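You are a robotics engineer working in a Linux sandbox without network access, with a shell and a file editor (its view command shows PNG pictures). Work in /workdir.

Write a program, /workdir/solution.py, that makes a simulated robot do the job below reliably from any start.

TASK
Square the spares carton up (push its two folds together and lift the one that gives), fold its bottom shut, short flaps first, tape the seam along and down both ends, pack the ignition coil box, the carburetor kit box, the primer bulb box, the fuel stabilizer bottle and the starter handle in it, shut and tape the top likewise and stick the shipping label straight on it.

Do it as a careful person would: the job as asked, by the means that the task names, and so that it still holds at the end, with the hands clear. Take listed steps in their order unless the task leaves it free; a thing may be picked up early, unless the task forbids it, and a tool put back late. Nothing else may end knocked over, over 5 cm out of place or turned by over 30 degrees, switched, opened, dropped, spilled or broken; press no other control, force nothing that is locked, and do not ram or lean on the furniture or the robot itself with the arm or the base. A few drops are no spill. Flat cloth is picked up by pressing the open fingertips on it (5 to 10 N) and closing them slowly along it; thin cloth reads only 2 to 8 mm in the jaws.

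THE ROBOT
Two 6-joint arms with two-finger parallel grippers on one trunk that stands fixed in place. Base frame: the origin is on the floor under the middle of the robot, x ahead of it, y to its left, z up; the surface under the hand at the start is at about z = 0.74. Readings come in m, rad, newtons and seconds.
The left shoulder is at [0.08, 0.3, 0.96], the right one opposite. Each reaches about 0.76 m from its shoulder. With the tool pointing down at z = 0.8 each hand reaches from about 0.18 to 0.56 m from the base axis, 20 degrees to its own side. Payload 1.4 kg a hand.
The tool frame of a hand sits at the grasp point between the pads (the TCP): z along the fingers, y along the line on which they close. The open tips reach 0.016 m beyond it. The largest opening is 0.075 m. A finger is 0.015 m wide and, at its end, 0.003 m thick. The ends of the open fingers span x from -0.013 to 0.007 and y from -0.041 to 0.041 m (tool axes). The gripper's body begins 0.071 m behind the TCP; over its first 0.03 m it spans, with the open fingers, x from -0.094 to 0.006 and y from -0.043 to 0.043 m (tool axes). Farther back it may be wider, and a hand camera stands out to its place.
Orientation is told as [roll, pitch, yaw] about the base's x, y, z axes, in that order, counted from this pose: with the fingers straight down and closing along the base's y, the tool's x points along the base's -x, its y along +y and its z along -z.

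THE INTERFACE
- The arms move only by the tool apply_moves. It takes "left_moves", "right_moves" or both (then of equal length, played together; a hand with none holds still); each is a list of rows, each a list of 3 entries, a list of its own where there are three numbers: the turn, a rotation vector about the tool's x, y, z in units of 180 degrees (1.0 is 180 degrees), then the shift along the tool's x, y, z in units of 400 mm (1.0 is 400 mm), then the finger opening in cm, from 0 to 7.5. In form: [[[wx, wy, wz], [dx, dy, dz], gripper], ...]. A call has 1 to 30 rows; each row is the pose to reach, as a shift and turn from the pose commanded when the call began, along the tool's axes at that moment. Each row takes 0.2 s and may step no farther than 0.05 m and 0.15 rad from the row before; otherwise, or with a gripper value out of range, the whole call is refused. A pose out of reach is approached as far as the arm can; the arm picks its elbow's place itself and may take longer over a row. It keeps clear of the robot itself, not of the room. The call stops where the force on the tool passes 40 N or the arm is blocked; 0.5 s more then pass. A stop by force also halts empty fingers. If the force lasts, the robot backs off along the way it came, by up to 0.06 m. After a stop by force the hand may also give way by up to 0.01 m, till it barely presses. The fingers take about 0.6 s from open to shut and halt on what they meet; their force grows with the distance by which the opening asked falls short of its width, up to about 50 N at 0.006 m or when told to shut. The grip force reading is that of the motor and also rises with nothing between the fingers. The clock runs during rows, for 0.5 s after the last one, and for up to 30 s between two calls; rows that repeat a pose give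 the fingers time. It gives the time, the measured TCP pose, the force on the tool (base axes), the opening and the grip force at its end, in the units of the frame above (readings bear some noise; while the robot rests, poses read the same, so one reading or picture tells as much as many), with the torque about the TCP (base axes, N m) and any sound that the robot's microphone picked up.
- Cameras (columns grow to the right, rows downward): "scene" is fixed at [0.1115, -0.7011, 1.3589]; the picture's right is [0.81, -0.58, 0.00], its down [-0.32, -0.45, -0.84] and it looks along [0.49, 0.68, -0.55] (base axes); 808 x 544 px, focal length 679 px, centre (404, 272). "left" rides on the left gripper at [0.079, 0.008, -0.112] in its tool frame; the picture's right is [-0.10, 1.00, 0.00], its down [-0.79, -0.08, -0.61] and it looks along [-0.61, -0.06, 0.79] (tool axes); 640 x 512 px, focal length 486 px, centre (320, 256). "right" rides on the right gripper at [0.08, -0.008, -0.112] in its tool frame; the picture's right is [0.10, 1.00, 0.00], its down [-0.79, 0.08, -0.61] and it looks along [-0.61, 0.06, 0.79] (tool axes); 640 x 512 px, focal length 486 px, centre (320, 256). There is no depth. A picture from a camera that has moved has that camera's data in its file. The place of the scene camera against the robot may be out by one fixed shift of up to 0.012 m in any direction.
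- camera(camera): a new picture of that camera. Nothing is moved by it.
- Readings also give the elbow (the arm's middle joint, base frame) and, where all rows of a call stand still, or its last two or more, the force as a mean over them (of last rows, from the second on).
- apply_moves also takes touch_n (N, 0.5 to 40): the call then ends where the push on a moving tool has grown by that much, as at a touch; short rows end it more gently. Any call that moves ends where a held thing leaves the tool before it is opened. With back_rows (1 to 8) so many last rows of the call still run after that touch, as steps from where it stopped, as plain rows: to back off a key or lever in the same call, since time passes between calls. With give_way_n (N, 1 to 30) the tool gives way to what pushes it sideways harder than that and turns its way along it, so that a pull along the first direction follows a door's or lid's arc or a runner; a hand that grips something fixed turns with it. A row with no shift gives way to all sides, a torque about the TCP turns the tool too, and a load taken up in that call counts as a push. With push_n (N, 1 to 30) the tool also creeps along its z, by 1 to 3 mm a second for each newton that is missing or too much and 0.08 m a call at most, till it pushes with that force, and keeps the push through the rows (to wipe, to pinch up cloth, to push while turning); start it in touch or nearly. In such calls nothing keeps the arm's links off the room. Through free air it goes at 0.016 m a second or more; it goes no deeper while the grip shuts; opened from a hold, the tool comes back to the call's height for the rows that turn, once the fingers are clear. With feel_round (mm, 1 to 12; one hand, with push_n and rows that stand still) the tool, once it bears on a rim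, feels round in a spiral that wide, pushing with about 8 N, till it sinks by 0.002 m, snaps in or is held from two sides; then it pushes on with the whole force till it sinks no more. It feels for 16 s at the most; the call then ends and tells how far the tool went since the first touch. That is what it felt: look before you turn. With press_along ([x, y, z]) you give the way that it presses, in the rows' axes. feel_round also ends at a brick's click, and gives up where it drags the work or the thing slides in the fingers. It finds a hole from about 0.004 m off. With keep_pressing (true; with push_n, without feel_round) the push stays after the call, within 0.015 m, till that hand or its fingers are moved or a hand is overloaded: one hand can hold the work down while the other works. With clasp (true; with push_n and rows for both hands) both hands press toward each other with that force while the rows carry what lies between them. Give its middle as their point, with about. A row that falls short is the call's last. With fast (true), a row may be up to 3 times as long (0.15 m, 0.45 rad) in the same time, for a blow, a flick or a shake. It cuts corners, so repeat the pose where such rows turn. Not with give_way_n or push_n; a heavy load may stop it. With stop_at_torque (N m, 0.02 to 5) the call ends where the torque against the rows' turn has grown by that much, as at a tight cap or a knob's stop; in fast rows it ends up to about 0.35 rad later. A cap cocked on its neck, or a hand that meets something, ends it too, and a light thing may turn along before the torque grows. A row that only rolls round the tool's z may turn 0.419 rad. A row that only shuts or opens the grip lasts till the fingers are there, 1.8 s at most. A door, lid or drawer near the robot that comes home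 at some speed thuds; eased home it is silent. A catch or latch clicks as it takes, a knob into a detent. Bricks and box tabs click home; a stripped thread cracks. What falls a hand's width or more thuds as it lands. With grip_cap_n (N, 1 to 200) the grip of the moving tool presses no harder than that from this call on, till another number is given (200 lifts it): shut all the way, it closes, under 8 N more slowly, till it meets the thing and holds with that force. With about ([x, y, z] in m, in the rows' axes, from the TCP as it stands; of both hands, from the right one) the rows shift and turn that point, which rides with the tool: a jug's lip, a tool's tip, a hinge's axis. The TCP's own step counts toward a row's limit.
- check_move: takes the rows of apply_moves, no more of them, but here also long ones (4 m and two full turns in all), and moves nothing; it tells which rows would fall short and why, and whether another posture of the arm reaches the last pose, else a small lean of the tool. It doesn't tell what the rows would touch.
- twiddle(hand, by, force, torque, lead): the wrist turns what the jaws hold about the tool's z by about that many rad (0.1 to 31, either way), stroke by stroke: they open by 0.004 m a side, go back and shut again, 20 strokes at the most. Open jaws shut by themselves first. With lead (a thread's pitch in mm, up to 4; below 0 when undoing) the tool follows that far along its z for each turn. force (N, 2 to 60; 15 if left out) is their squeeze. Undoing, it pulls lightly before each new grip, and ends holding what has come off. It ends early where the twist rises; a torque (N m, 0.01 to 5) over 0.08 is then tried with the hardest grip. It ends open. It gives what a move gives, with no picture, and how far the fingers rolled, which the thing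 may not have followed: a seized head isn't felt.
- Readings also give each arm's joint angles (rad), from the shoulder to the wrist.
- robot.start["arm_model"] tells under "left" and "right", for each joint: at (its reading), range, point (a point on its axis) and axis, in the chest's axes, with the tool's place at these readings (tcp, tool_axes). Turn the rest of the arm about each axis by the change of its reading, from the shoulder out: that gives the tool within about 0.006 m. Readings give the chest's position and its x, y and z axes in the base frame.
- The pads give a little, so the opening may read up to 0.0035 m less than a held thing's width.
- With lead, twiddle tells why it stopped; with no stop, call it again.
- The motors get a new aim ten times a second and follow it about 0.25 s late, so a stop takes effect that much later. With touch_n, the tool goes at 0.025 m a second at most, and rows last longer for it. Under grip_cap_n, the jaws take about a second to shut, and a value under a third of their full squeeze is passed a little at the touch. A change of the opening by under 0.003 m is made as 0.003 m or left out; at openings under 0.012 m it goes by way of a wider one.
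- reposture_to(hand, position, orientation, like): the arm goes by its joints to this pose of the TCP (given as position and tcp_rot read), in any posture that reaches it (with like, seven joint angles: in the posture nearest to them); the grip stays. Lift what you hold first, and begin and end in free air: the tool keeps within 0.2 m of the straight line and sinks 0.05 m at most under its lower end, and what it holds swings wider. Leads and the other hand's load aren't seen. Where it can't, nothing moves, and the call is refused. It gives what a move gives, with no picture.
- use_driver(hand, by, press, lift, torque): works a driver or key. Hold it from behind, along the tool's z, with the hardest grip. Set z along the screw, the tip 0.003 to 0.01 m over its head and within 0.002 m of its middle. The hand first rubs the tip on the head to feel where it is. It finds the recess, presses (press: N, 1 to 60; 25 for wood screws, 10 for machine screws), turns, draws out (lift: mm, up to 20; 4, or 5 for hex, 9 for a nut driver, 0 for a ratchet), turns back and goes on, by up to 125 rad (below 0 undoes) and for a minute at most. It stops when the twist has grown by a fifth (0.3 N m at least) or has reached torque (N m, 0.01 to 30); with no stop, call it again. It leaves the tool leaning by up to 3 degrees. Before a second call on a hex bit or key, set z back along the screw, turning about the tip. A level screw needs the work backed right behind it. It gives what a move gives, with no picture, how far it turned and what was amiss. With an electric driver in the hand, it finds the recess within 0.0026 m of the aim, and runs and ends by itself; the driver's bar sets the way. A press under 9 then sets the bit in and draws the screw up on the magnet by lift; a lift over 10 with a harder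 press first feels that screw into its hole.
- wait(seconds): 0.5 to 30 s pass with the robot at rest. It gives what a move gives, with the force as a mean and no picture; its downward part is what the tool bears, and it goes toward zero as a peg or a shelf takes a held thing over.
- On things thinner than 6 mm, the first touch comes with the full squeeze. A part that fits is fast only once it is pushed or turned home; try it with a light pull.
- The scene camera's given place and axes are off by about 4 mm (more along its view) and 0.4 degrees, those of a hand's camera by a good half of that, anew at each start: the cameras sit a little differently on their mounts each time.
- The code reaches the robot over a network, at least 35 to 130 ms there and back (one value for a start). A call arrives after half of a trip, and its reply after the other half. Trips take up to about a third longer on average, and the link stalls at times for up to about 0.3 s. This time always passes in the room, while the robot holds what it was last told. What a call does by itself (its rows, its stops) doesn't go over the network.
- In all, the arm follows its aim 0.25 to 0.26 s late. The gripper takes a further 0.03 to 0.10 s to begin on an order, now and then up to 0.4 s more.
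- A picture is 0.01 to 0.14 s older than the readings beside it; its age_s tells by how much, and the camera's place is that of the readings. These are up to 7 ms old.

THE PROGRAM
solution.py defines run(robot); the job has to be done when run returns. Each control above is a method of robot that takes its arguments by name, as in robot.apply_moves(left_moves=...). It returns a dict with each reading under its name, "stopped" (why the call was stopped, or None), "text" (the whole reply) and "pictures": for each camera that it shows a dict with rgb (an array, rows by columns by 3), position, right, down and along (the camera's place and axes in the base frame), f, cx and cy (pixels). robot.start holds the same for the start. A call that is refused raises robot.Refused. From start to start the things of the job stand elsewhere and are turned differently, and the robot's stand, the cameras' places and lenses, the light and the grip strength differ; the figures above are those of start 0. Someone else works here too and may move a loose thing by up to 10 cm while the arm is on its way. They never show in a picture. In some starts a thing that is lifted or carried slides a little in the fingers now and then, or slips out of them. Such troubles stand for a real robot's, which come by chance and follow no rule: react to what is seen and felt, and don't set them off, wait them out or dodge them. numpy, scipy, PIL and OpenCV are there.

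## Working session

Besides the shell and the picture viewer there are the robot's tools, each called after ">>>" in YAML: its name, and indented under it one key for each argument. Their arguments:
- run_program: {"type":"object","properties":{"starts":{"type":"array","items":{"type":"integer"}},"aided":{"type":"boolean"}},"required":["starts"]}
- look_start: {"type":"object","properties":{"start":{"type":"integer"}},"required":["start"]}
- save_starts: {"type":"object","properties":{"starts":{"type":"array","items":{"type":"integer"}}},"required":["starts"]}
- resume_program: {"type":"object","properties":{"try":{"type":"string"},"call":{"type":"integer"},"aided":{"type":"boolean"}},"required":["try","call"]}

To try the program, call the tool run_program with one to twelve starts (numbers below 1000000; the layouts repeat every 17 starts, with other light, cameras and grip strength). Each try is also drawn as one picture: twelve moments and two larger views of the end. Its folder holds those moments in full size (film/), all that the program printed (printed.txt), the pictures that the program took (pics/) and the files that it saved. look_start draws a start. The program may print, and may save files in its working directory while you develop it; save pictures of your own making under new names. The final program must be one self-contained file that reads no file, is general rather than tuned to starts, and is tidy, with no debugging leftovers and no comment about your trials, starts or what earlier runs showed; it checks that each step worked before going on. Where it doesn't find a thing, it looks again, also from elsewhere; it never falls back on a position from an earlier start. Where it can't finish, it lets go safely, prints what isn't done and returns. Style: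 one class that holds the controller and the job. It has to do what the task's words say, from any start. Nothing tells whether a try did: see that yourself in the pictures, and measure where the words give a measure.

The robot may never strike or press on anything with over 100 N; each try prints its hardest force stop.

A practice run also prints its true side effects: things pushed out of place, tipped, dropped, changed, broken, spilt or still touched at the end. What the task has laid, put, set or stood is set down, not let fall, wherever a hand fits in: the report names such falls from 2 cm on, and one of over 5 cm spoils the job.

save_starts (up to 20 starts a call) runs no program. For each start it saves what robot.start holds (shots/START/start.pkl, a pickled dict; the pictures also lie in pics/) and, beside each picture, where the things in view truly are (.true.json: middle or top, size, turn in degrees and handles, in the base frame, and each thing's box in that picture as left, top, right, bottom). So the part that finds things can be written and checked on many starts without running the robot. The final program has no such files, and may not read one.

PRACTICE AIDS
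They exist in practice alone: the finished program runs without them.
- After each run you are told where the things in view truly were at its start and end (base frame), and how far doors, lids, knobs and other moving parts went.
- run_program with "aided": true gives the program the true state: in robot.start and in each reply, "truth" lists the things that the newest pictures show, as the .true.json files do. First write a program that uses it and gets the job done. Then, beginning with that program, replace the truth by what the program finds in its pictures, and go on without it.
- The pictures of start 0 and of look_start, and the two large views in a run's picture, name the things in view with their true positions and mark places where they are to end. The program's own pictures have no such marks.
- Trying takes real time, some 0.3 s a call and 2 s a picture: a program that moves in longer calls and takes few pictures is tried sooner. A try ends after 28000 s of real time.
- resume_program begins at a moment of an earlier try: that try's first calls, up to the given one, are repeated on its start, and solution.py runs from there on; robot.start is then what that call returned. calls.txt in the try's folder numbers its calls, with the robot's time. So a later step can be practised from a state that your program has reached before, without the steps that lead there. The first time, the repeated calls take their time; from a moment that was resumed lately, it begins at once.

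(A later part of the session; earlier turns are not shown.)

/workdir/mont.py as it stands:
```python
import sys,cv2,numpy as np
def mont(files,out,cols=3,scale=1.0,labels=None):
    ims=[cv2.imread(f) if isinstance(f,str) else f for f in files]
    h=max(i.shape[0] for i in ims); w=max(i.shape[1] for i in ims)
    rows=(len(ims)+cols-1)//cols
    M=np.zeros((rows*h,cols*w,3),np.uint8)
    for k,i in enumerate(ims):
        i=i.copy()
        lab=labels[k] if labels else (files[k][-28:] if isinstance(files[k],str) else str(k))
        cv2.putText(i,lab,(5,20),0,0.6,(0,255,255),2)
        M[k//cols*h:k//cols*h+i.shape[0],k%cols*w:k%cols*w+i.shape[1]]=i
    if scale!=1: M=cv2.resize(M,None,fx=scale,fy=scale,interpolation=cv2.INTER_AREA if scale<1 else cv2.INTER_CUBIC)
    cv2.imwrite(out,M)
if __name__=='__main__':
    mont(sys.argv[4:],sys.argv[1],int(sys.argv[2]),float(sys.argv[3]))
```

View /workdir/v/a.png

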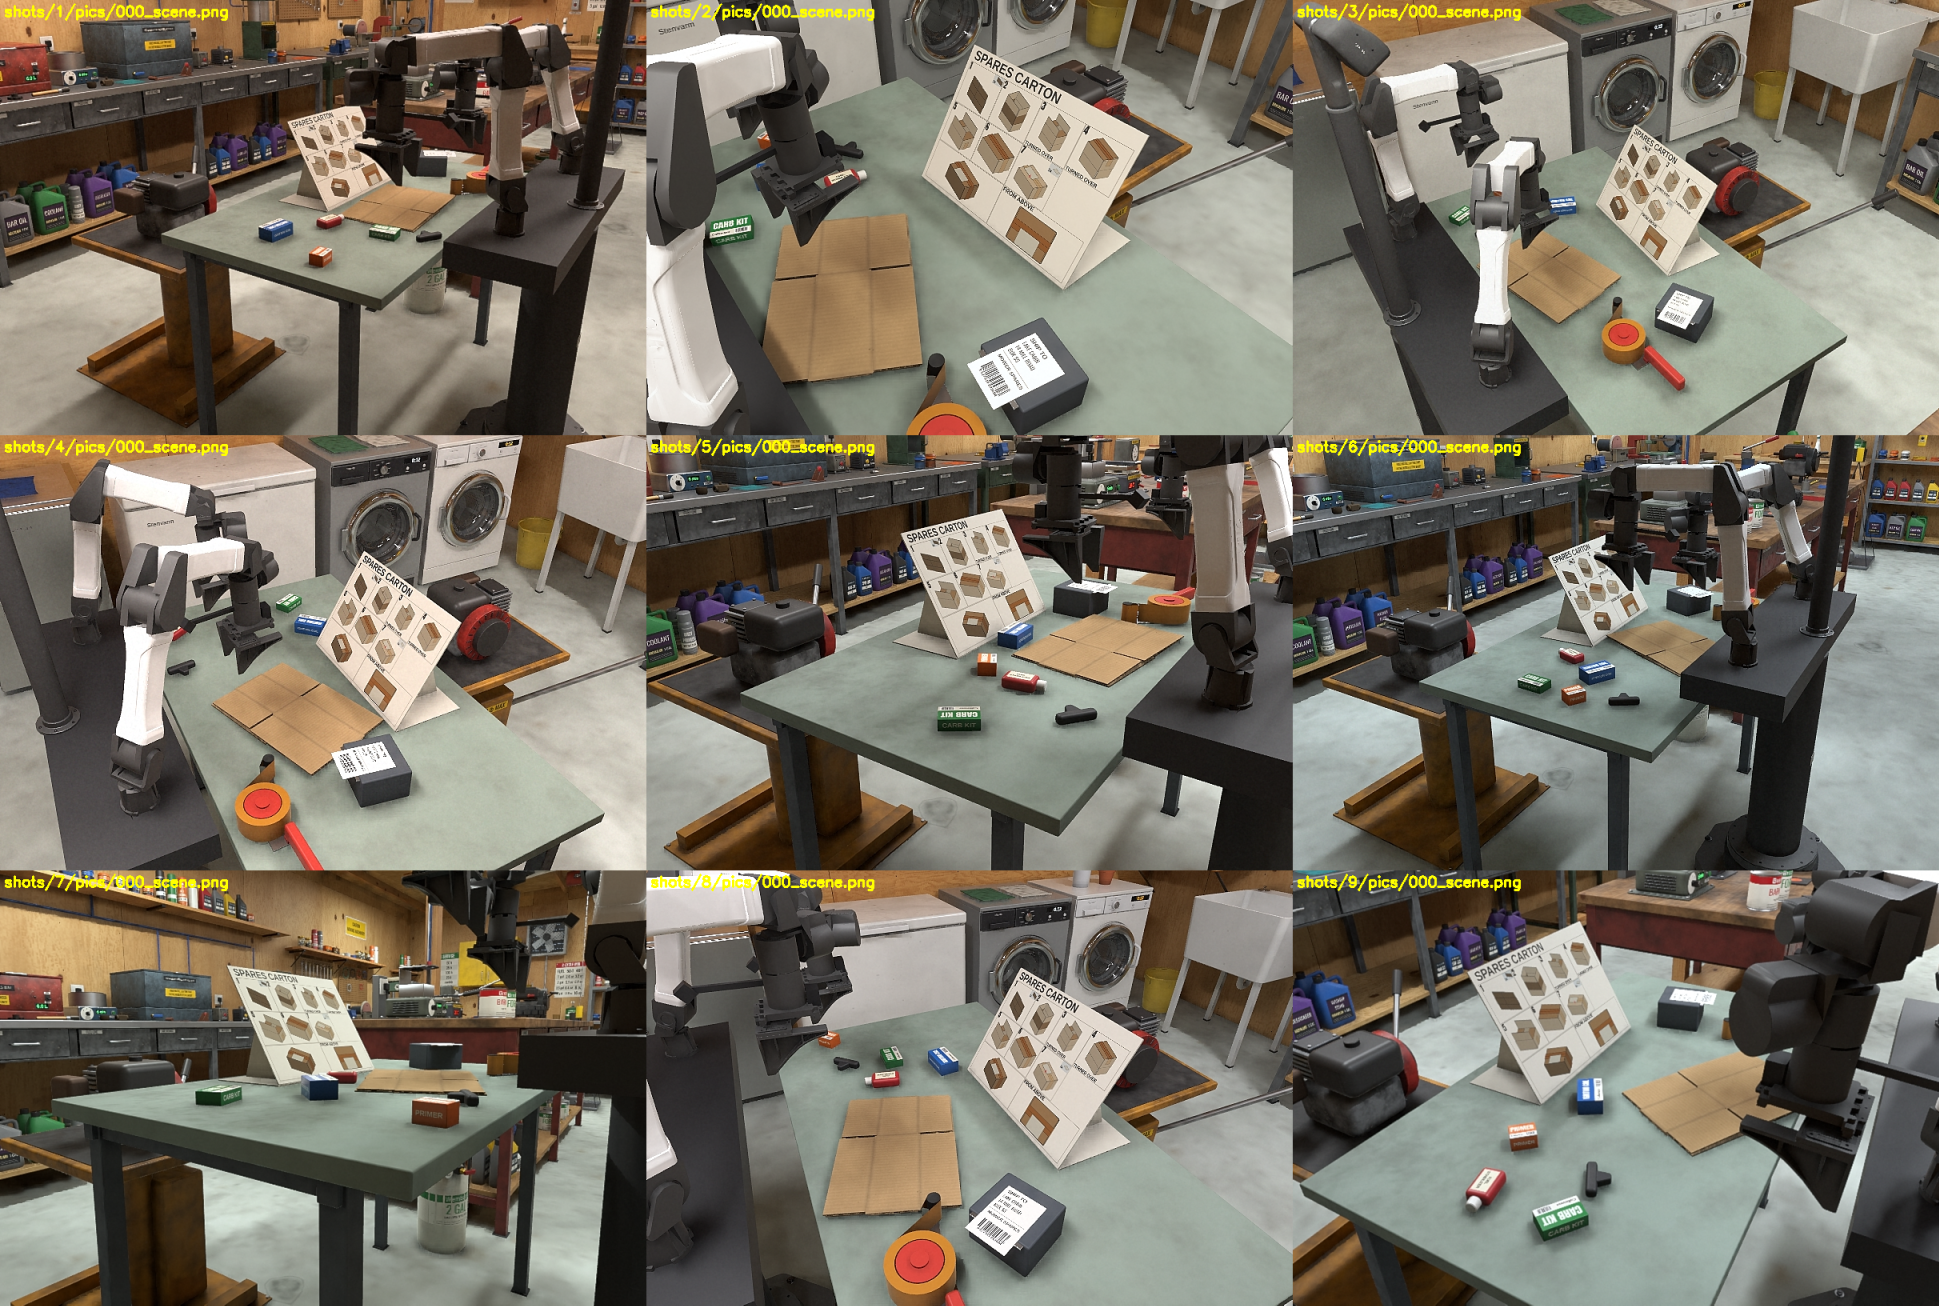

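View /workdir/v/b.png

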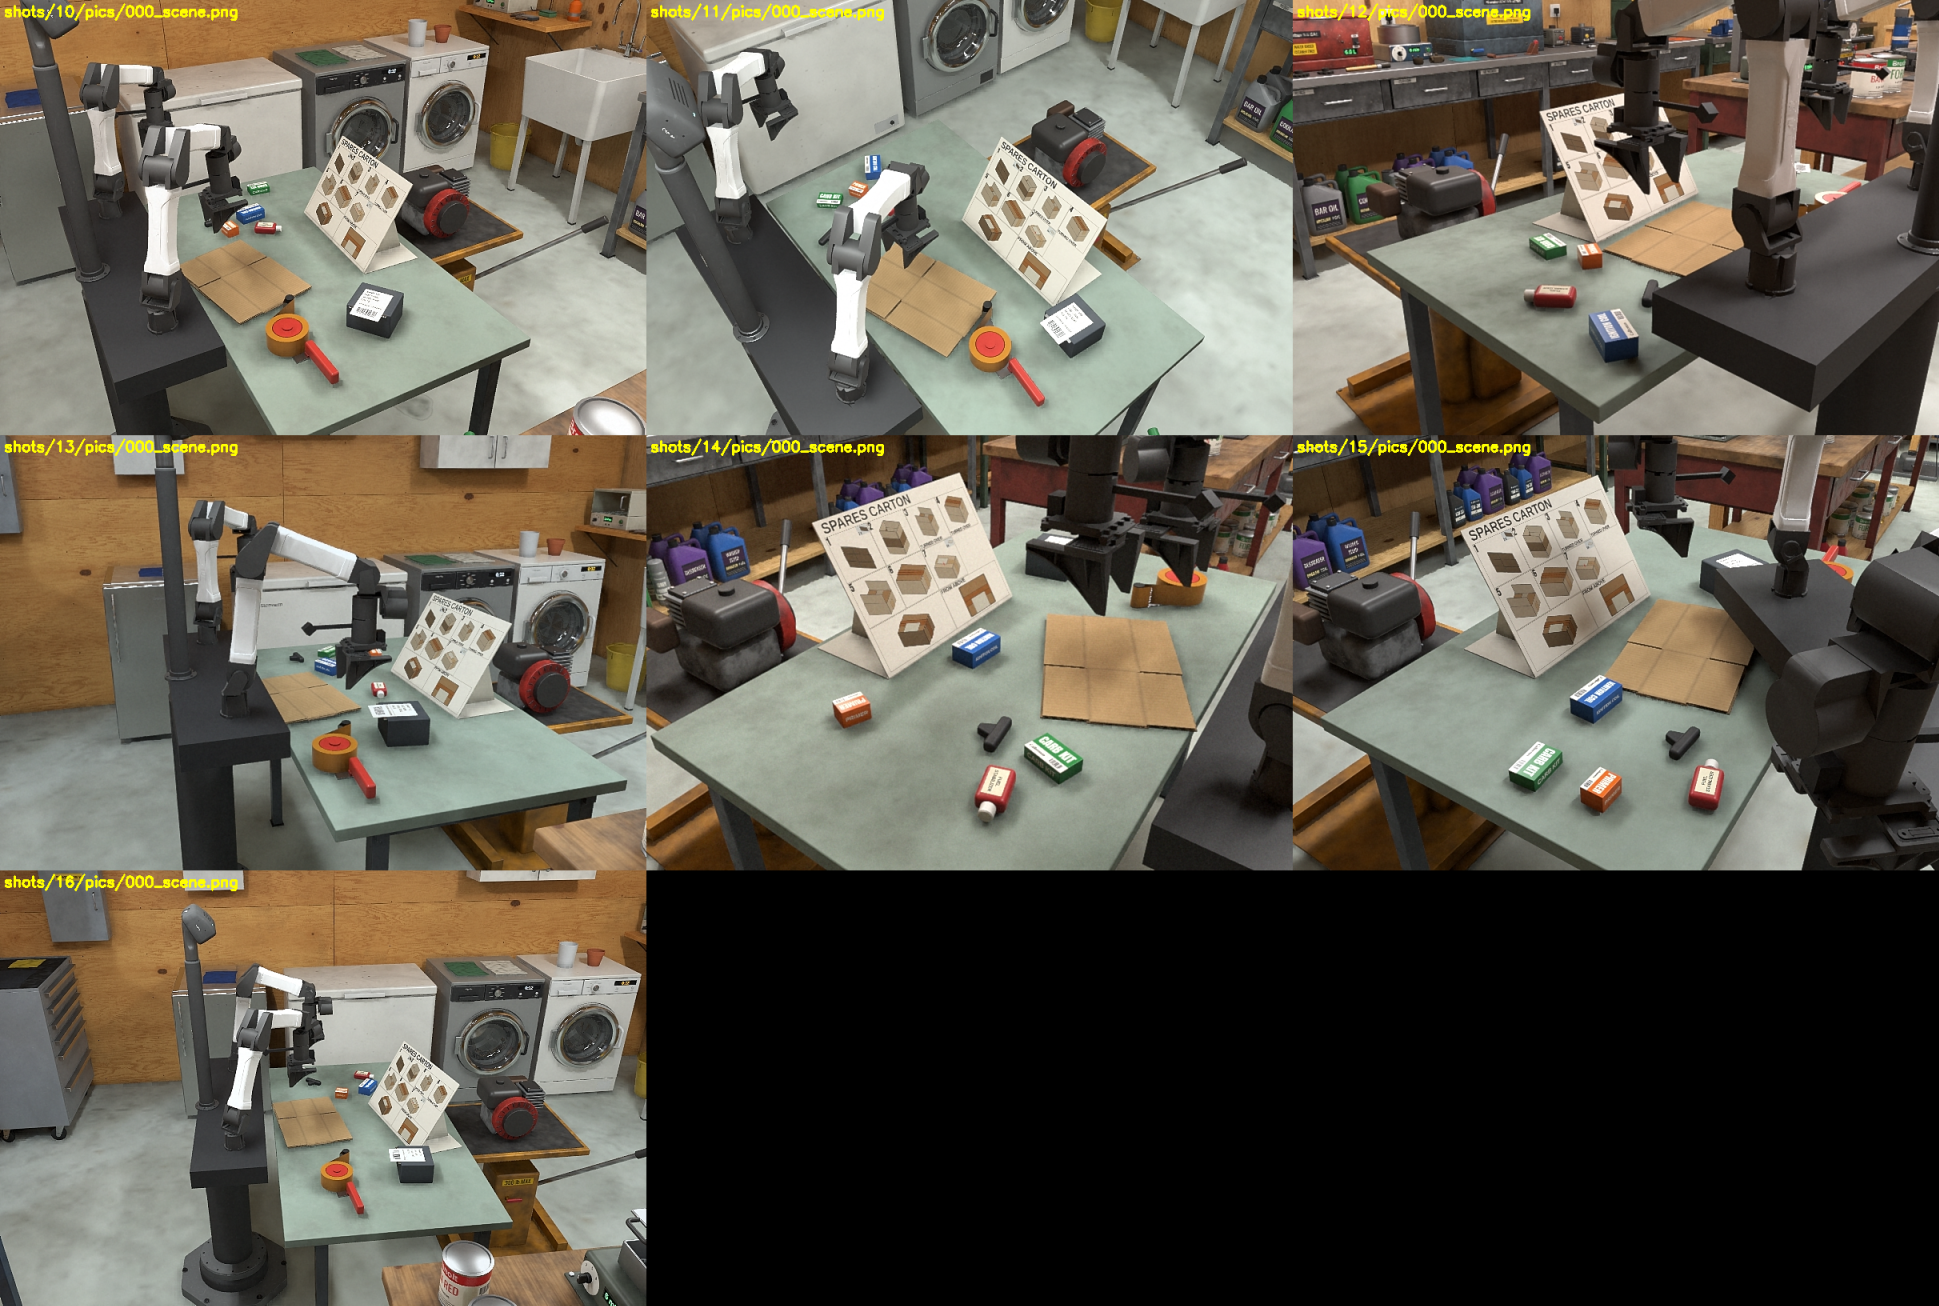

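View /workdir/v/c.png

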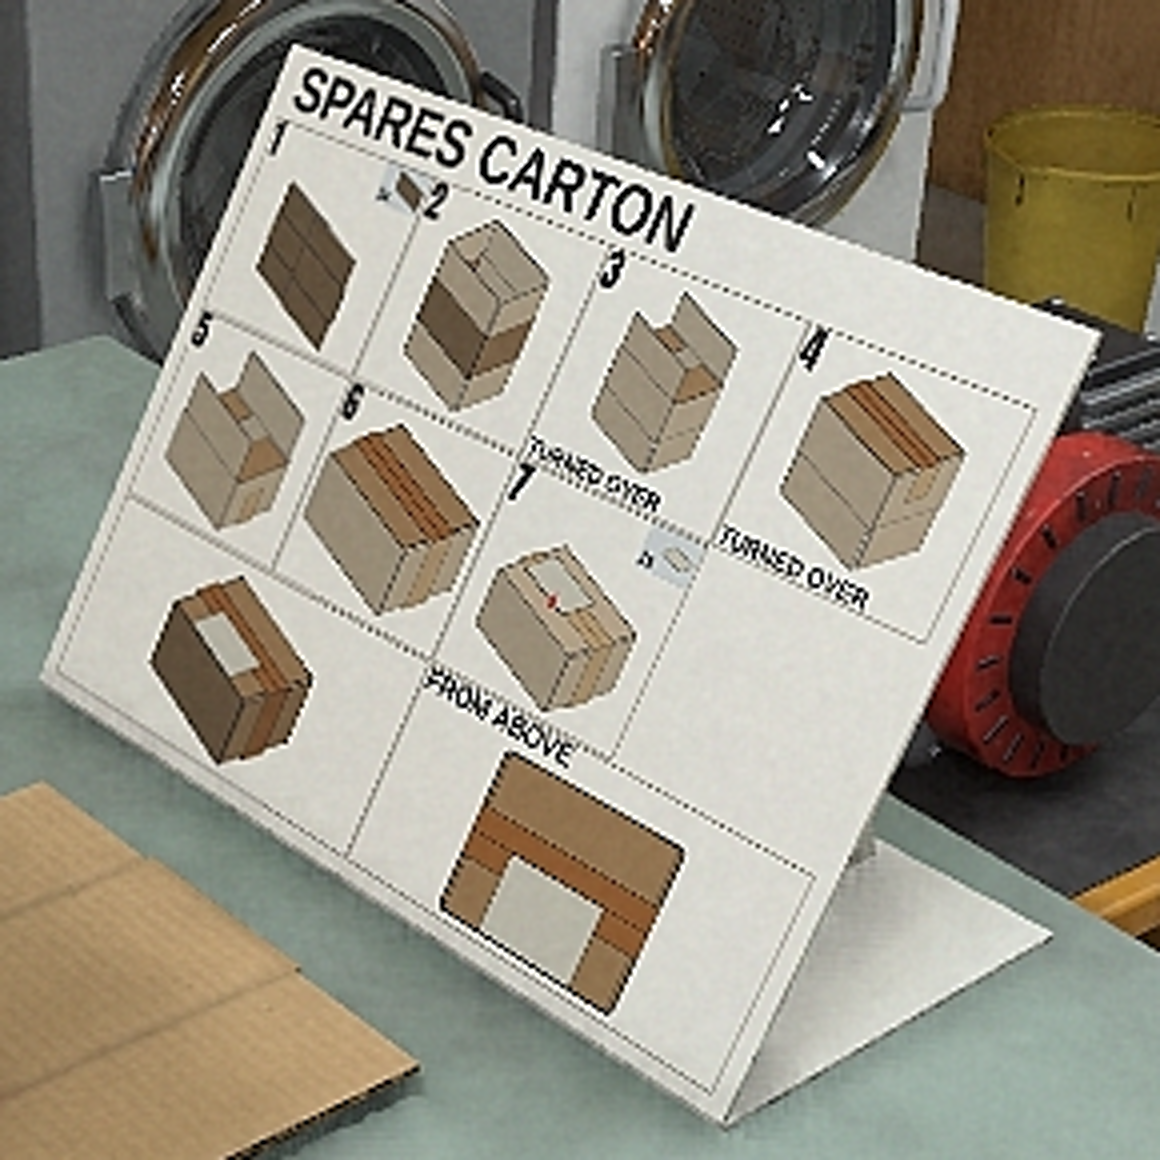

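View /workdir/v/d.png

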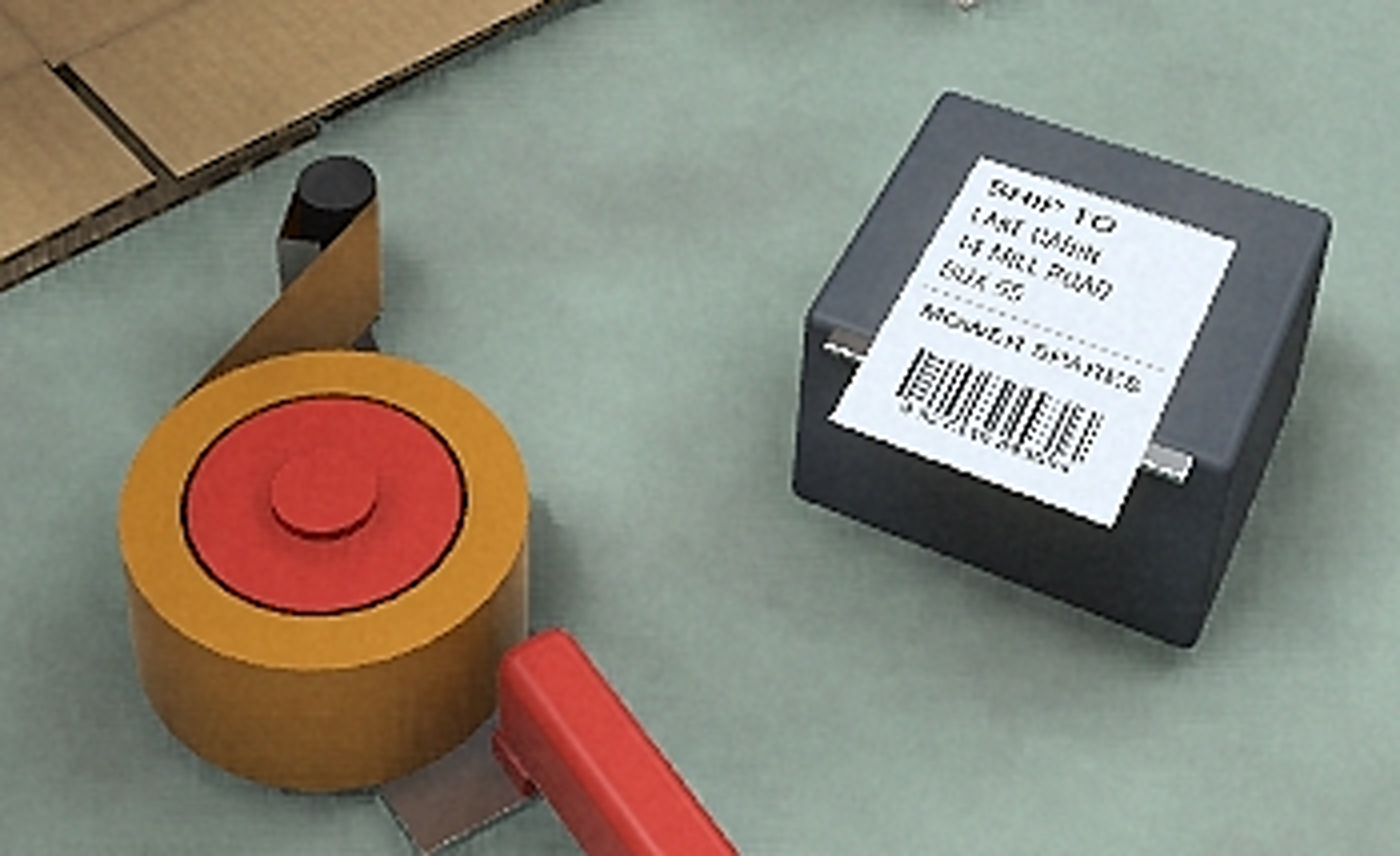

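```bash
cd /workdir; python3 -c "
import json,pickle
for s in range(17):
    T={}
    for c in ['scene','left','right']:
        for t in json.load(open(f'shots/{s}/pics/000_{c}.true.json'))['things']: T[t['name']]=t
    d=pickle.load(open(f'shots/{s}/start.pkl','rb'))
    print(s,'L',d['left_position'],'R',d['right_position'],d['right_tcp_rot'],'chest',d['chest position'],'cam',d['pictures']['scene']['position'],d['pictures']['scene']['f'],d['pictures']['left']['f'],d['pictures']['right']['f'])
    for n,t in T.items():
        if 'flap' in n : continue
        if 'wall' in n: print('    ',n,t['centre'],t['pivot'],t['now']); continue
        print('    ',n,t.get('centre',t.get('top')),t.get('size'),t.get('yaw'))
" > v/truth.txt; grep -v "box\|bottle\|handle\|inside" v/truth.txt; grep "box\|bottle\|handle" v/truth.txt | sort | awk '{print}' | cut -c5- | awk 'NR%3==0'; grep -h '"name"' -o shots/*/pics/*.true.json | wc -l; python3 -c "
import json,glob
print(set(t['name'] for f in glob.glob('/workdir/shots/*/pics/*.true.json') for t in json.load(open(f))['things']))"
```

```text
0 L [0.327, 0.2984, 0.9992] R [0.2721, -0.0091, 0.9567] [0.017, 0.002, 0.007] chest [-0.0, -0.0001, 0.9601] cam [ 0.1115 -0.7011  1.3589] 678.6 486.4 486.4
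     spares carton [0.35, 0.035, 0.742] [0.21, 0.096, 0.004] 2.0
     shipping label [0.534, -0.339, 0.815] [0.076, 0.114, 0.0] -63.0
     spares carton left wall [0.32, 0.034, 0.748] [0.395, 0.037, 0.749] 2.0
     spares carton back wall [0.5, 0.041, 0.751] [0.605, 0.045, 0.749] 178.0
1 L [0.223, 0.5076, 1.0211] R [0.2732, -0.0311, 0.983] [-0.002, -0.014, 0.007] chest [0.0, -0.0001, 0.9601] cam [-0.2852  1.5908  1.361 ] 747.3 486.4 486.4
     spares carton [0.492, 0.053, 0.742] [0.21, 0.096, 0.004] -87.0
     shipping label [0.553, -0.463, 0.815] [0.076, 0.114, 0.0] -62.0
     spares carton back wall [0.498, -0.097, 0.751] [0.503, -0.202, 0.749] 178.0
     spares carton left wall [0.49, 0.083, 0.748] [0.494, 0.008, 0.749] 2.0
     red tape gun [0.353, -0.379, 0.769] [0.307, 0.125, 0.058] 91.0
2 L [0.3093, 0.2487, 0.9556] R [0.27, -0.0533, 0.9563] [0.004, -0.014, 0.004] chest [0.0, 0.0002, 0.9601] cam [ 0.1278 -0.6431  1.4775] 663.7 486.4 486.4
     spares carton [0.368, 0.031, 0.742] [0.21, 0.096, 0.004] -119.0
     shipping label [0.432, -0.372, 0.815] [0.076, 0.114, 0.0] -101.0
     spares carton back wall [0.295, -0.1, 0.751] [0.243, -0.191, 0.749] 178.0
     spares carton right wall [0.28, -0.126, 0.744] [0.317, -0.061, 0.743] 2.0
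3 L [0.2777, 0.3293, 1.0291] R [0.2717, 0.0083, 0.9571] [0.021, 0.002, 0.007] chest [-0.0002, 0.0001, 0.9599] cam [-0.2006 -1.1592  1.9075] 747.3 486.4 486.4
     spares carton [0.357, 0.124, 0.742] [0.21, 0.096, 0.004] -76.0
     shipping label [0.549, -0.338, 0.815] [0.076, 0.114, 0.0] -63.0
     spares carton back wall [0.392, -0.022, 0.751] [0.417, -0.124, 0.749] 178.0
     spares carton right wall [0.399, -0.052, 0.744] [0.382, 0.021, 0.743] 2.0
     spares carton left wall [0.35, 0.153, 0.748] [0.368, 0.08, 0.749] 2.0
4 L [0.3428, 0.1998, 0.9552] R [0.3242, -0.0888, 0.9562] [0.0, -0.017, 0.007] chest [0.0001, 0.0001, 0.9598] cam [ 0.0351 -1.081   1.6748] 718.0 486.4 486.4
     spares carton [0.443, -0.014, 0.742] [0.21, 0.096, 0.004] -71.0
     shipping label [0.495, -0.359, 0.815] [0.076, 0.114, 0.0] -100.0
     spares carton left wall [0.433, 0.014, 0.748] [0.457, -0.057, 0.749] 2.0
     spares carton back wall [0.491, -0.156, 0.751] [0.525, -0.255, 0.749] 178.0
5 L [0.329, 0.218, 1.0005] R [0.3559, -0.4815, 0.9546] [-0.024, -0.007, -0.004] chest [0.0, -0.0001, 0.96] cam [-0.0785  1.1582  1.2517] 747.3 486.4 486.4
     spares carton [0.417, 0.001, 0.742] [0.21, 0.096, 0.004] -97.0
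     shipping label [0.534, -0.302, 0.815] [0.076, 0.114, 0.0] -93.0
     red tape gun [0.347, -0.401, 0.769] [0.307, 0.125, 0.058] 79.0
     label feeder [0.56, -0.303, 0.777] [0.12, 0.118, 0.075] -93.0
     spares carton left wall [0.421, 0.031, 0.748] [0.411, -0.043, 0.749] 2.0
     spares carton right wall [0.394, -0.177, 0.744] [0.404, -0.103, 0.743] 2.0
6 L [0.3202, 0.3469, 1.0316] R [0.273, -0.0026, 0.9571] [0.019, -0.002, 0.003] chest [0.0001, -0.0002, 0.9601] cam [-0.328   1.5852  1.4249] 747.3 486.4 486.4
     shipping label [0.441, -0.318, 0.815] [0.076, 0.114, 0.0] -112.0
     spares carton left wall [0.271, 0.076, 0.748] [0.339, 0.044, 0.749] 2.0
     spares carton back wall [0.435, 0.0, 0.751] [0.53, -0.044, 0.749] 178.0
7 L [0.2693, 0.2921, 1.0294] R [0.2716, -0.0239, 0.9564] [0.01, -0.002, 0.005] chest [0.0001, -0.0, 0.9601] cam [0.0284 1.0159 0.8748] 563.4 486.4 486.4
     spares carton [0.425, 0.12, 0.742] [0.21, 0.096, 0.004] -67.0
     shipping label [0.538, -0.285, 0.815] [0.076, 0.114, 0.0] -128.0
     spares carton back wall [0.484, -0.018, 0.751] [0.524, -0.115, 0.749] 178.0
     spares carton left wall [0.414, 0.147, 0.748] [0.443, 0.078, 0.749] 2.0
     red tape gun [0.336, -0.32, 0.769] [0.307, 0.125, 0.058] 102.0
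8 L [0.3554, 0.1796, 0.956] R [0.2508, -0.104, 1.0166] [0.021, -0.002, 0.005] chest [-0.0001, -0.0, 0.9601] cam [ 0.2727 -0.8211  1.3792] 548.9 486.4 486.4
     spares carton [0.469, -0.048, 0.742] [0.21, 0.096, 0.004] -111.0
     shipping label [0.525, -0.432, 0.815] [0.076, 0.114, 0.0] -67.0
     spares carton left wall [0.48, -0.02, 0.748] [0.453, -0.09, 0.749] 2.0
     spares carton back wall [0.416, -0.188, 0.751] [0.378, -0.286, 0.749] 178.0
     spares carton right wall [0.405, -0.216, 0.744] [0.432, -0.146, 0.743] 2.0
9 L [0.1979, 0.5227, 1.0113] R [0.2724, -0.0036, 0.9569] [0.016, 0.0, 0.005] chest [0.0002, -0.0001, 0.96] cam [0.1884 0.999  1.3654] 665.8 486.4 486.4
     spares carton [0.494, 0.106, 0.742] [0.21, 0.096, 0.004] -120.0
     shipping label [0.657, -0.282, 0.815] [0.076, 0.114, 0.0] -77.0
     spares carton back wall [0.418, -0.024, 0.751] [0.365, -0.115, 0.749] 178.0
     spares carton left wall [0.509, 0.132, 0.748] [0.471, 0.067, 0.749] 2.0
10 L [0.2291, 0.5065, 0.9788] R [0.2692, -0.054, 0.956] [0.0, -0.012, 0.003] chest [-0.0001, -0.0002, 0.96] cam [-0.1203 -1.4365  1.7616] 747.3 486.4 486.4
     spares carton [0.324, 0.02, 0.742] [0.21, 0.096, 0.004] -77.0
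     shipping label [0.56, -0.419, 0.815] [0.076, 0.114, 0.0] -53.0
     spares carton back wall [0.357, -0.127, 0.751] [0.38, -0.229, 0.749] 178.0
     spares carton left wall [0.317, 0.049, 0.748] [0.334, -0.024, 0.749] 2.0
     spares carton right wall [0.364, -0.156, 0.744] [0.347, -0.083, 0.743] 2.0
11 L [0.293, 0.5616, 0.9565] R [0.3219, -0.0934, 0.9572] [0.025, -0.016, 0.002] chest [0.0001, 0.0001, 0.96] cam [-0.1327 -0.97    2.1441] 747.3 486.4 486.4
     spares carton [0.357, -0.042, 0.742] [0.21, 0.096, 0.004] -72.0
     shipping label [0.597, -0.465, 0.815] [0.076, 0.114, 0.0] -95.0
     spares carton left wall [0.348, -0.014, 0.748] [0.371, -0.085, 0.749] 2.0
     spares carton back wall [0.403, -0.185, 0.751] [0.435, -0.285, 0.749] 178.0
12 L [0.291, 0.2697, 0.9553] R [0.3069, -0.3776, 0.952] [-0.014, 0.014, -0.005] chest [-0.0001, 0.0001, 0.96] cam [-0.3155  0.9742  1.2485] 747.3 486.4 486.4
     spares carton [0.388, 0.091, 0.742] [0.21, 0.096, 0.004] -84.0
     shipping label [0.423, -0.383, 0.815] [0.076, 0.114, 0.0] -61.0
     red tape gun [0.248, -0.333, 0.769] [0.307, 0.125, 0.058] 94.0
     label feeder [0.445, -0.371, 0.777] [0.12, 0.118, 0.075] -61.0
     spares carton left wall [0.384, 0.121, 0.748] [0.393, 0.047, 0.749] 2.0
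13 L [0.1903, 0.5229, 0.9784] R [0.3041, -0.3819, 0.9527] [-0.002, 0.016, -0.005] chest [0.0001, -0.0, 0.9599] cam [-0.1214 -1.6019  1.4325] 747.3 486.4 486.4
     shipping label [0.466, -0.296, 0.815] [0.076, 0.114, 0.0] -100.0
     red tape gun [0.287, -0.431, 0.769] [0.307, 0.125, 0.058] 88.0
     label feeder [0.491, -0.3, 0.777] [0.12, 0.118, 0.075] -100.0
     spares carton right wall [0.313, -0.067, 0.744] [0.301, 0.007, 0.743] 2.0
     spares carton back wall [0.308, -0.038, 0.751] [0.326, -0.141, 0.749] 178.0
14 L [0.2982, 0.2581, 1.0194] R [0.2711, -0.0235, 0.957] [0.016, 0.0, 0.009] chest [0.0, -0.0001, 0.96] cam [0.0851 0.879  1.318 ] 706.9 486.4 486.4
     spares carton [0.348, 0.061, 0.742] [0.21, 0.096, 0.004] -63.0
     shipping label [0.657, -0.356, 0.815] [0.076, 0.114, 0.0] -82.0
     spares carton left wall [0.334, 0.088, 0.748] [0.368, 0.021, 0.749] 2.0
     spares carton back wall [0.415, -0.073, 0.751] [0.463, -0.167, 0.749] 178.0
15 L [0.3136, 0.3559, 0.9548] R [0.273, -0.366, 0.9551] [0.007, -0.011, 0.012] chest [0.0001, -0.0001, 0.9599] cam [0.6317 0.6582 1.3981] 747.3 486.4 486.4
     spares carton [0.301, -0.247, 0.742] [0.21, 0.096, 0.004] -125.0
     shipping label [0.053, -0.526, 0.815] [0.076, 0.114, 0.0] -157.0
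     spares carton back wall [0.216, -0.37, 0.751] [0.156, -0.457, 0.749] 178.0
     spares carton left wall [0.318, -0.222, 0.748] [0.275, -0.284, 0.749] 2.0
     leaflet [0.486, -0.49, 0.873] [0.42, 0.193, 0.265] -137.0
16 L [0.3333, 0.276, 0.9546] R [0.2718, -0.0158, 0.9563] [0.014, 0.002, 0.005] chest [0.0002, 0.0, 0.9602] cam [ 0.1592 -2.0235  1.9432] 747.3 486.4 486.4
     spares carton [0.334, 0.103, 0.742] [0.21, 0.096, 0.004] -83.0
     shipping label [0.633, -0.36, 0.815] [0.076, 0.114, 0.0] -97.0
     spares carton back wall [0.352, -0.046, 0.751] [0.365, -0.15, 0.749] 178.0
     spares carton right wall [0.356, -0.076, 0.744] [0.347, -0.002, 0.743] 2.0
     spares carton left wall [0.331, 0.133, 0.748] [0.34, 0.058, 0.749] 2.0
 carburetor kit box [0.326, 0.469, 0.752] [0.075, 0.048, 0.024] 43.0
 carburetor kit box [0.366, 0.366, 0.752] [0.075, 0.048, 0.024] -43.0
 carburetor kit box [0.508, 0.401, 0.752] [0.075, 0.048, 0.024] -146.0
 carburetor kit box [0.558, 0.472, 0.752] [0.075, 0.048, 0.024] 178.0
 carburetor kit box [0.61, 0.449, 0.752] [0.075, 0.048, 0.024] 174.0
 fuel stabilizer bottle [0.295, 0.397, 0.753] [0.088, 0.044, 0.026] -147.0
 fuel stabilizer bottle [0.376, 0.403, 0.753] [0.088, 0.044, 0.026] 108.0
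 fuel stabilizer bottle [0.445, 0.216, 0.753] [0.088, 0.044, 0.026] -170.0
 fuel stabilizer bottle [0.518, 0.221, 0.753] [0.088, 0.044, 0.026] 12.0
 fuel stabilizer bottle [0.583, 0.268, 0.753] [0.088, 0.044, 0.026] -17.0
 fuel stabilizer bottle [0.627, 0.386, 0.753] [0.088, 0.044, 0.026] -25.0
 ignition coil box [0.365, 0.322, 0.758] [0.085, 0.052, 0.036] -30.0
 ignition coil box [0.477, -0.168, 0.758] [0.085, 0.052, 0.036] 41.0
 ignition coil box [0.557, 0.406, 0.758] [0.085, 0.052, 0.036] -121.0
 ignition coil box [0.59, 0.006, 0.758] [0.085, 0.052, 0.036] 93.0
 ignition coil box [0.662, 0.144, 0.758] [0.085, 0.052, 0.036] 93.0
 ignition coil box [0.692, 0.196, 0.758] [0.085, 0.052, 0.036] -58.0
 primer bulb box [0.407, 0.41, 0.756] [0.05, 0.04, 0.032] -54.0
 primer bulb box [0.443, 0.494, 0.756] [0.05, 0.04, 0.032] -74.0
 primer bulb box [0.468, 0.463, 0.756] [0.05, 0.04, 0.032] -85.0
 primer bulb box [0.5, 0.224, 0.756] [0.05, 0.04, 0.032] -19.0
 primer bulb box [0.656, 0.314, 0.756] [0.05, 0.04, 0.032] 81.0
 starter handle [0.248, 0.343, 0.75] [0.078, 0.044, 0.02] -90.0
 starter handle [0.287, 0.279, 0.75] [0.078, 0.044, 0.02] -57.0
 starter handle [0.311, 0.275, 0.75] [0.078, 0.044, 0.02] 52.0
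 starter handle [0.368, -0.039, 0.75] [0.078, 0.044, 0.02] 42.0
 starter handle [0.385, 0.354, 0.75] [0.078, 0.044, 0.02] -41.0
 starter handle [0.542, 0.325, 0.75] [0.078, 0.044, 0.02] 123.0
813
{'primer bulb box', 'shipping label', 'spares carton right top flap', 'spares carton back wall', 'spares carton back top flap', 'fuel stabilizer bottle', 'spares carton left top flap', 'label feeder', 'spares carton', 'spares carton left wall', 'spares carton right wall', 'spares carton front top flap', 'ignition coil box', 'starter handle', 'carburetor kit box', 'spares carton back bottom flap', 'red tape gun', 'spares carton front bottom flap', 'leaflet', 'spares carton left bottom flap', 'spares carton inside', 'spares carton right bottom flap'}
```

```bash
cd /workdir
cat > kin.py <<'E'
import numpy as np
from scipy.spatial.transform import Rotation as Rot
R0=np.diag([-1.,1.,-1.])
def rpy(r): return Rot.from_euler('xyz',r).as_matrix()@R0
def rv(v): return Rot.from_rotvec(np.asarray(v,float)).as_matrix()
def logr(R): return Rot.from_matrix(R).as_rotvec()
def Rz(a): return rv([0,0,np.radians(a)])
def Ry(a): return rv([0,np.radians(a),0])
def Rx(a): return rv([np.radians(a),0,0])
IDX=[0,1,3,4,5,6]
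class Arm:
    def __init__(s,m,chest):
        s.at=np.array(m['at'])[IDX]; s.rng=np.array(m['range'])[IDX]
        s.pt=np.array(m['point'])[IDX]+chest; s.ax=np.array(m['axis'])[IDX]; s.ax/=np.linalg.norm(s.ax,axis=1)[:,None]
        s.tcp=np.array(m['tcp'])+chest; s.R=Rot.from_matrix(np.array(m['tool_axes']).T).as_matrix()
        s.K=[np.array([[0,-a[2],a[1]],[a[2],0,-a[0]],[-a[1],a[0],0]]) for a in s.ax]; s.K2=[k@k for k in s.K]
    def fk(s,q,full=False):
        R=np.eye(3); t=np.zeros(3); P=[];A=[]
        for i in range(6):
            P.append(R@s.pt[i]+t);A.append(R@s.ax[i])
            d=q[i]-s.at[i]; r=np.eye(3)+np.sin(d)*s.K[i]+(1-np.cos(d))*s.K2[i]
            t=t+R@(s.pt[i]-r@s.pt[i]); R=R@r
        p=R@s.tcp+t
        return (p,R@s.R,np.array(P),np.array(A)) if full else (p,R@s.R)
    def ik(s,p,R,q=None,n=60):
        q=np.array(s.at if q is None else q,float)
        for _ in range(n):
            pp,RR,P,A=s.fk(q,True)
            e=np.r_[p-pp,0.2*logr(R@RR.T)]
            if e@e<1e-9: break
            J=np.vstack([np.cross(A,pp-P).T,0.2*A.T])
            dq=J.T@np.linalg.solve(J@J.T+1e-4*np.eye(6),e)
            dq*=min(1,0.4/np.abs(dq).max())
            q=np.clip(q+dq,s.rng[:,0],s.rng[:,1])
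        return q,float(np.linalg.norm(e))
E
cat > solution.py <<'E'
import os,time,json,numpy as np
from scipy.spatial.transform import Rotation as Rot
R0=np.diag([-1.,1.,-1.])
def rpy(r): return Rot.from_euler('xyz',r).as_matrix()@R0
def rv(v): return Rot.from_rotvec(np.asarray(v,float)).as_matrix()
def logr(R): return Rot.from_matrix(R).as_rotvec()
def Rz(a): return rv([0,0,np.radians(a)])
def Ry(a): return rv([0,np.radians(a),0])
def Rx(a): return rv([np.radians(a),0,0])
def run(robot):
    print(os.getcwd(),os.listdir('.'))
    s=robot.start
    cmd={h:[np.array(s[h+'_position']),rpy(s[h+'_tcp_rot'])] for h in('left','right')}
    def move(h,p,R,g=7.5):
        p=np.array(p,float)
        p0,Ra=cmd[h]; w=logr(Ra.T@R); d=Ra.T@(p-p0)
        n=int(max(1,np.ceil(np.linalg.norm(d)/0.03),np.ceil(np.linalg.norm(w)/0.12)))
        rows=[[list(w*k/n/np.pi),list(d*k/n/0.4),g] for k in range(1,n+1)]
        t=time.time()
        r=robot.apply_moves(**{h+'_moves':[[[float(x) for x in a],[float(x) for x in b],c] for a,b,c in rows]})
        cmd[h]=[p,R]
        print('move',n,time.time()-t,'err',np.round(np.array(r[h+'_position'])-p,4),np.round(np.degrees(logr(rpy(r[h+'_tcp_rot'])@R.T)),2),r['stopped'],list(r['pictures']),r[h+'_joint angles'],r[h+'_ft_force'])
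        return r
    def cam(c):
        t=time.time(); r=robot.camera(camera=c); print('cam',c,time.time()-t,list(r.keys())); return r
    r=move('right',[0.33,-0.35,0.95],R0); print(r['text'])
    r=cam('right'); print(r['text']); print(r.get('truth'))
    move('right',[0.3,-0.30,0.86],Rz(0)@Ry(25)@R0); cam('right')
    move('right',[0.33,-0.33,0.86],Rz(90)@R0); cam('right')
    move('right',[0.33,-0.24,0.85],Rz(-70)@R0); cam('right')
    move('right',[0.33,-0.24,0.85],Rz(0)@R0); cam('right')
    move('right',[0.5,-0.35,0.92],Rz(0)@R0); cam('right')
    move('right',[0.55,-0.05,0.98],Rz(0)@Ry(-40)@R0); cam('right')
    cam('scene')
    print(robot.check_move(right_moves=[[[0,0,0],[0,0,1.0],7.5]]))
E
```

```text
(no output)
```

>>> run_program:
  starts: [3]
  aided: true

```text
start 3: the program ran to its end; ended at 22 s after 16 calls; force stops 0; side effects: none; picture: runs/002_start3/film.png
truly, at the start (base frame, m): spares carton middle [0.357, 0.124, 0.742], turned -76.0 degrees; ignition coil box middle [0.568, 0.298, 0.758], turned -24.0 degrees; spares carton inside top [0.316, 0.114, 0.818], turned -76.0 degrees; carburetor kit box middle [0.275, 0.443, 0.752], turned 23.0 degrees; primer bulb box middle [0.443, 0.494, 0.756], turned -74.0 degrees; fuel stabilizer bottle middle [0.397, 0.355, 0.753], turned -61.0 degrees; starter handle middle [0.289, 0.322, 0.75], turned -93.0 degrees; shipping label middle [0.549, -0.338, 0.815], turned -63.0 degrees; spares carton back bottom flap middle [0.308, -0.042, 0.751], turned to 0.0 degrees (shut 90.0, open 0.0); spares carton right bottom flap middle [0.319, -0.071, 0.744], turned to -0.0 degrees (shut 90.0, open 0.0); spares carton front bottom flap middle [0.273, 0.103, 0.742], turned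 to 0.0 degrees (shut 90.0, open 0.0); spares carton back wall middle [0.392, -0.022, 0.751], turned to 178.0 degrees (shut 90.0, open 0.0); spares carton left bottom flap middle [0.27, 0.134, 0.748], turned to 0.0 degrees (shut 90.0, open 0.0); spares carton right wall middle [0.399, -0.052, 0.744], turned to 2.0 degrees (shut 90.0, open 0.0); spares carton left wall middle [0.35, 0.153, 0.748], turned to 2.0 degrees (shut 90.0, open 0.0); spares carton back top flap middle [0.476, -0.002, 0.751], turned to 0.0 degrees (shut 90.0, open 0.0)
truly, at the end (base frame, m): spares carton middle [0.357, 0.124, 0.742], turned -76.0 degrees; ignition coil box middle [0.568, 0.298, 0.758], turned -24.0 degrees; spares carton inside top [0.316, 0.114, 0.818], turned -76.0 degrees; carburetor kit box middle [0.275, 0.443, 0.752], turned 23.0 degrees; primer bulb box middle [0.443, 0.494, 0.756], turned -74.0 degrees; fuel stabilizer bottle middle [0.397, 0.355, 0.753], turned -61.0 degrees; starter handle middle [0.289, 0.322, 0.75], turned -93.0 degrees; shipping label middle [0.549, -0.338, 0.815], turned -63.0 degrees; spares carton back top flap middle [0.476, -0.002, 0.751], turned to 0.0 degrees (shut 90.0, open 0.0); spares carton right top flap middle [0.479, -0.032, 0.744], turned to -0.0 degrees (shut 90.0, open 0.0); spares carton right wall middle [0.399, -0.052, 0.744], turned to 2.0 degrees (shut 90.0, open 0.0); leaflet middle [0.759, 0.044, 0.873], turned -93.0 degrees; spares carton back wall middle [0.392, -0.022, 0.751], turned to 178.0 degrees (shut 90.0, open 0.0); spares carton right bottom flap middle [0.319, -0.071, 0.744], turned to -0.0 degrees (shut 90.0, open 0.0); spares carton front top flap middle [0.441, 0.144, 0.742], turned to 0.0 degrees (shut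 90.0, open 0.0); spares carton back bottom flap middle [0.308, -0.042, 0.751], turned to 0.0 degrees (shut 90.0, open 0.0)
truly, parts that move: spares carton back bottom flap turns from 90 (shut) to 0 (open) degrees: 0 at the start, 0 to 0 on the way, 0 at the end; spares carton right bottom flap turns from 90 (shut) to 0 (open) degrees: -0 at the start, -0 to -0 on the way, -0 at the end; spares carton front bottom flap turns from 90 (shut) to 0 (open) degrees: 0 at the start, 0 to 0 on the way, 0 at the end; spares carton back wall turns from 90 (shut) to 0 (open) degrees: 178 at the start, 178 to 178 on the way, 178 at the end; spares carton left bottom flap turns from 90 (shut) to 0 (open) degrees: 0 at the start, 0 to 0 on the way, 0 at the end; spares carton right wall turns from 90 (shut) to 0 (open) degrees: 2 at the start, 2 to 2 on the way, 2 at the end; spares carton left wall turns from 90 (shut) to 0 (open) degrees: 2 at the start, 2 to 2 on the way, 2 at the end; spares carton back top flap turns from 90 (shut) to 0 (open) degrees: 0 at the start, 0 to 0 on the way, 0 at the end
de', 'top': [0.316, 0.114, 0.818], 'size': [0.198, 0.138], 'yaw': -76.0}, {'name': 'carburetor kit box', 'centre': [0.275, 0.443, 0.752], 'size': [0.075, 0.048, 0.024], 'yaw': 23.0, 'tilt': 0, 'foot_top_z': [0.74, 0.764]}, {'name': 'primer bulb box', 'centre': [0.443, 0.494, 0.756], 'size': [0.05, 0.04, 0.032], 'yaw': -74.0, 'tilt': 0, 'foot_top_z': [0.74, 0.772]}, {'name': 'fuel stabilizer bottle', 'centre': [0.397, 0.355, 0.753], 'size': [0.088, 0.044, 0.026], 'yaw': -61.0, 'tilt': 0, 'foot_top_z': [0.74, 0.766]}, {'name': 'starter handle', 'centre': [0.289, 0.322, 0.75], 'size': [0.078, 0.044, 0.02], 'yaw': -93.0, 'tilt': 0, 'foot_top_z': [0.74, 0.76]}, {'name': 'shipping label',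 'centre': [0.549, -0.338, 0.815], 'size': [0.076, 0.114, 0.0], 'yaw': -63.0, 'tilt': 0, 'foot_top_z': [0.814, 0.816]}, {'name': 'spares carton back top flap', 'centre': [0.476, -0.002, 0.751], 'handles': [[0.505, 0.005, 0.751]], 'moves': 'turns', 'axis': [-0.23, 0.97, 0.0], 'pivot': [0.439, -0.011, 0.751], 'now': 0.0, 'shut_open': [90.0, 0.0]}, {'name': 'spares carton right top flap', 'centre': [0.479, -0.032, 0.744], 'handles': [[0.508, -0.025, 0.744]], 'moves': 'turns', 'axis': [0.23, -0.97, 0.03], 'pivot': [0.442, -0.041, 0.744], 'now': -0.0, 'shut_open': [90.0, 0.0]}, {'name': 'spares carton right wall', 'centre': [0.399, -0.052, 0.744], 'moves': 'turns', 'axis': [-0.97, -0.23, 0.0], 'pivot': [0.382, 0.021, 0.743], 'now': 2.0, 'shut_open': [90.0, 0.0]}, {'name': 'leaflet', 'centre': [0.759, 0.044, 0.873], 'size': [0.42, 0.193, 0.265], 'yaw': -93.0, 'tilt': 0, 'foot_top_z': [0.74, 1.005]}, {'name': 'spares carton back wall', 'centre': [0.392, -0.022, 0.751], 'moves': 'turns', 'axis': [-0.97, -0.23, 0.0], 'pivot': [0.417, -0.124, 0.749], 'now': 178.0, 'shut_open': [90.0, 0.0]}, {'name': 'spares carton right bottom flap', 'centre': [0.319, -0.071, 0.744], 'handles': [[0.284, -0.054, 0.744]], 'moves': 'turns', 'axis': [-0.23, 0.97, -0.03], 'pivot': [0.356, -0.062, 0.744], 'now': -0.0, 'shut_open': [90.0, 0.0]}, {'name': 'spares carton front top flap', 'centre': [0.441, 0.144, 0.742], 'handles': [[0.47, 0.151, 0.742]], 'moves': 'turns', 'axis': [0.23, -0.97, 0.0], 'pivot': [0.404, 0.135, 0.742], 'now': 0.0, 'shut_open': [90.0, 0.0]}, {'name': 'spares carton back bottom flap', 'centre': [0.308, -0.042, 0.751], 'handles': [[0.287, -0.082, 0.751]], 'moves': 'turns', 'axis': [0.23, -0.97, 0.0], 'pivot': [0.345, -0.033, 0.751], 'now': 0.0, 'shut_open': [90.0, 0.0]}], 'pictures':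 {}}
```

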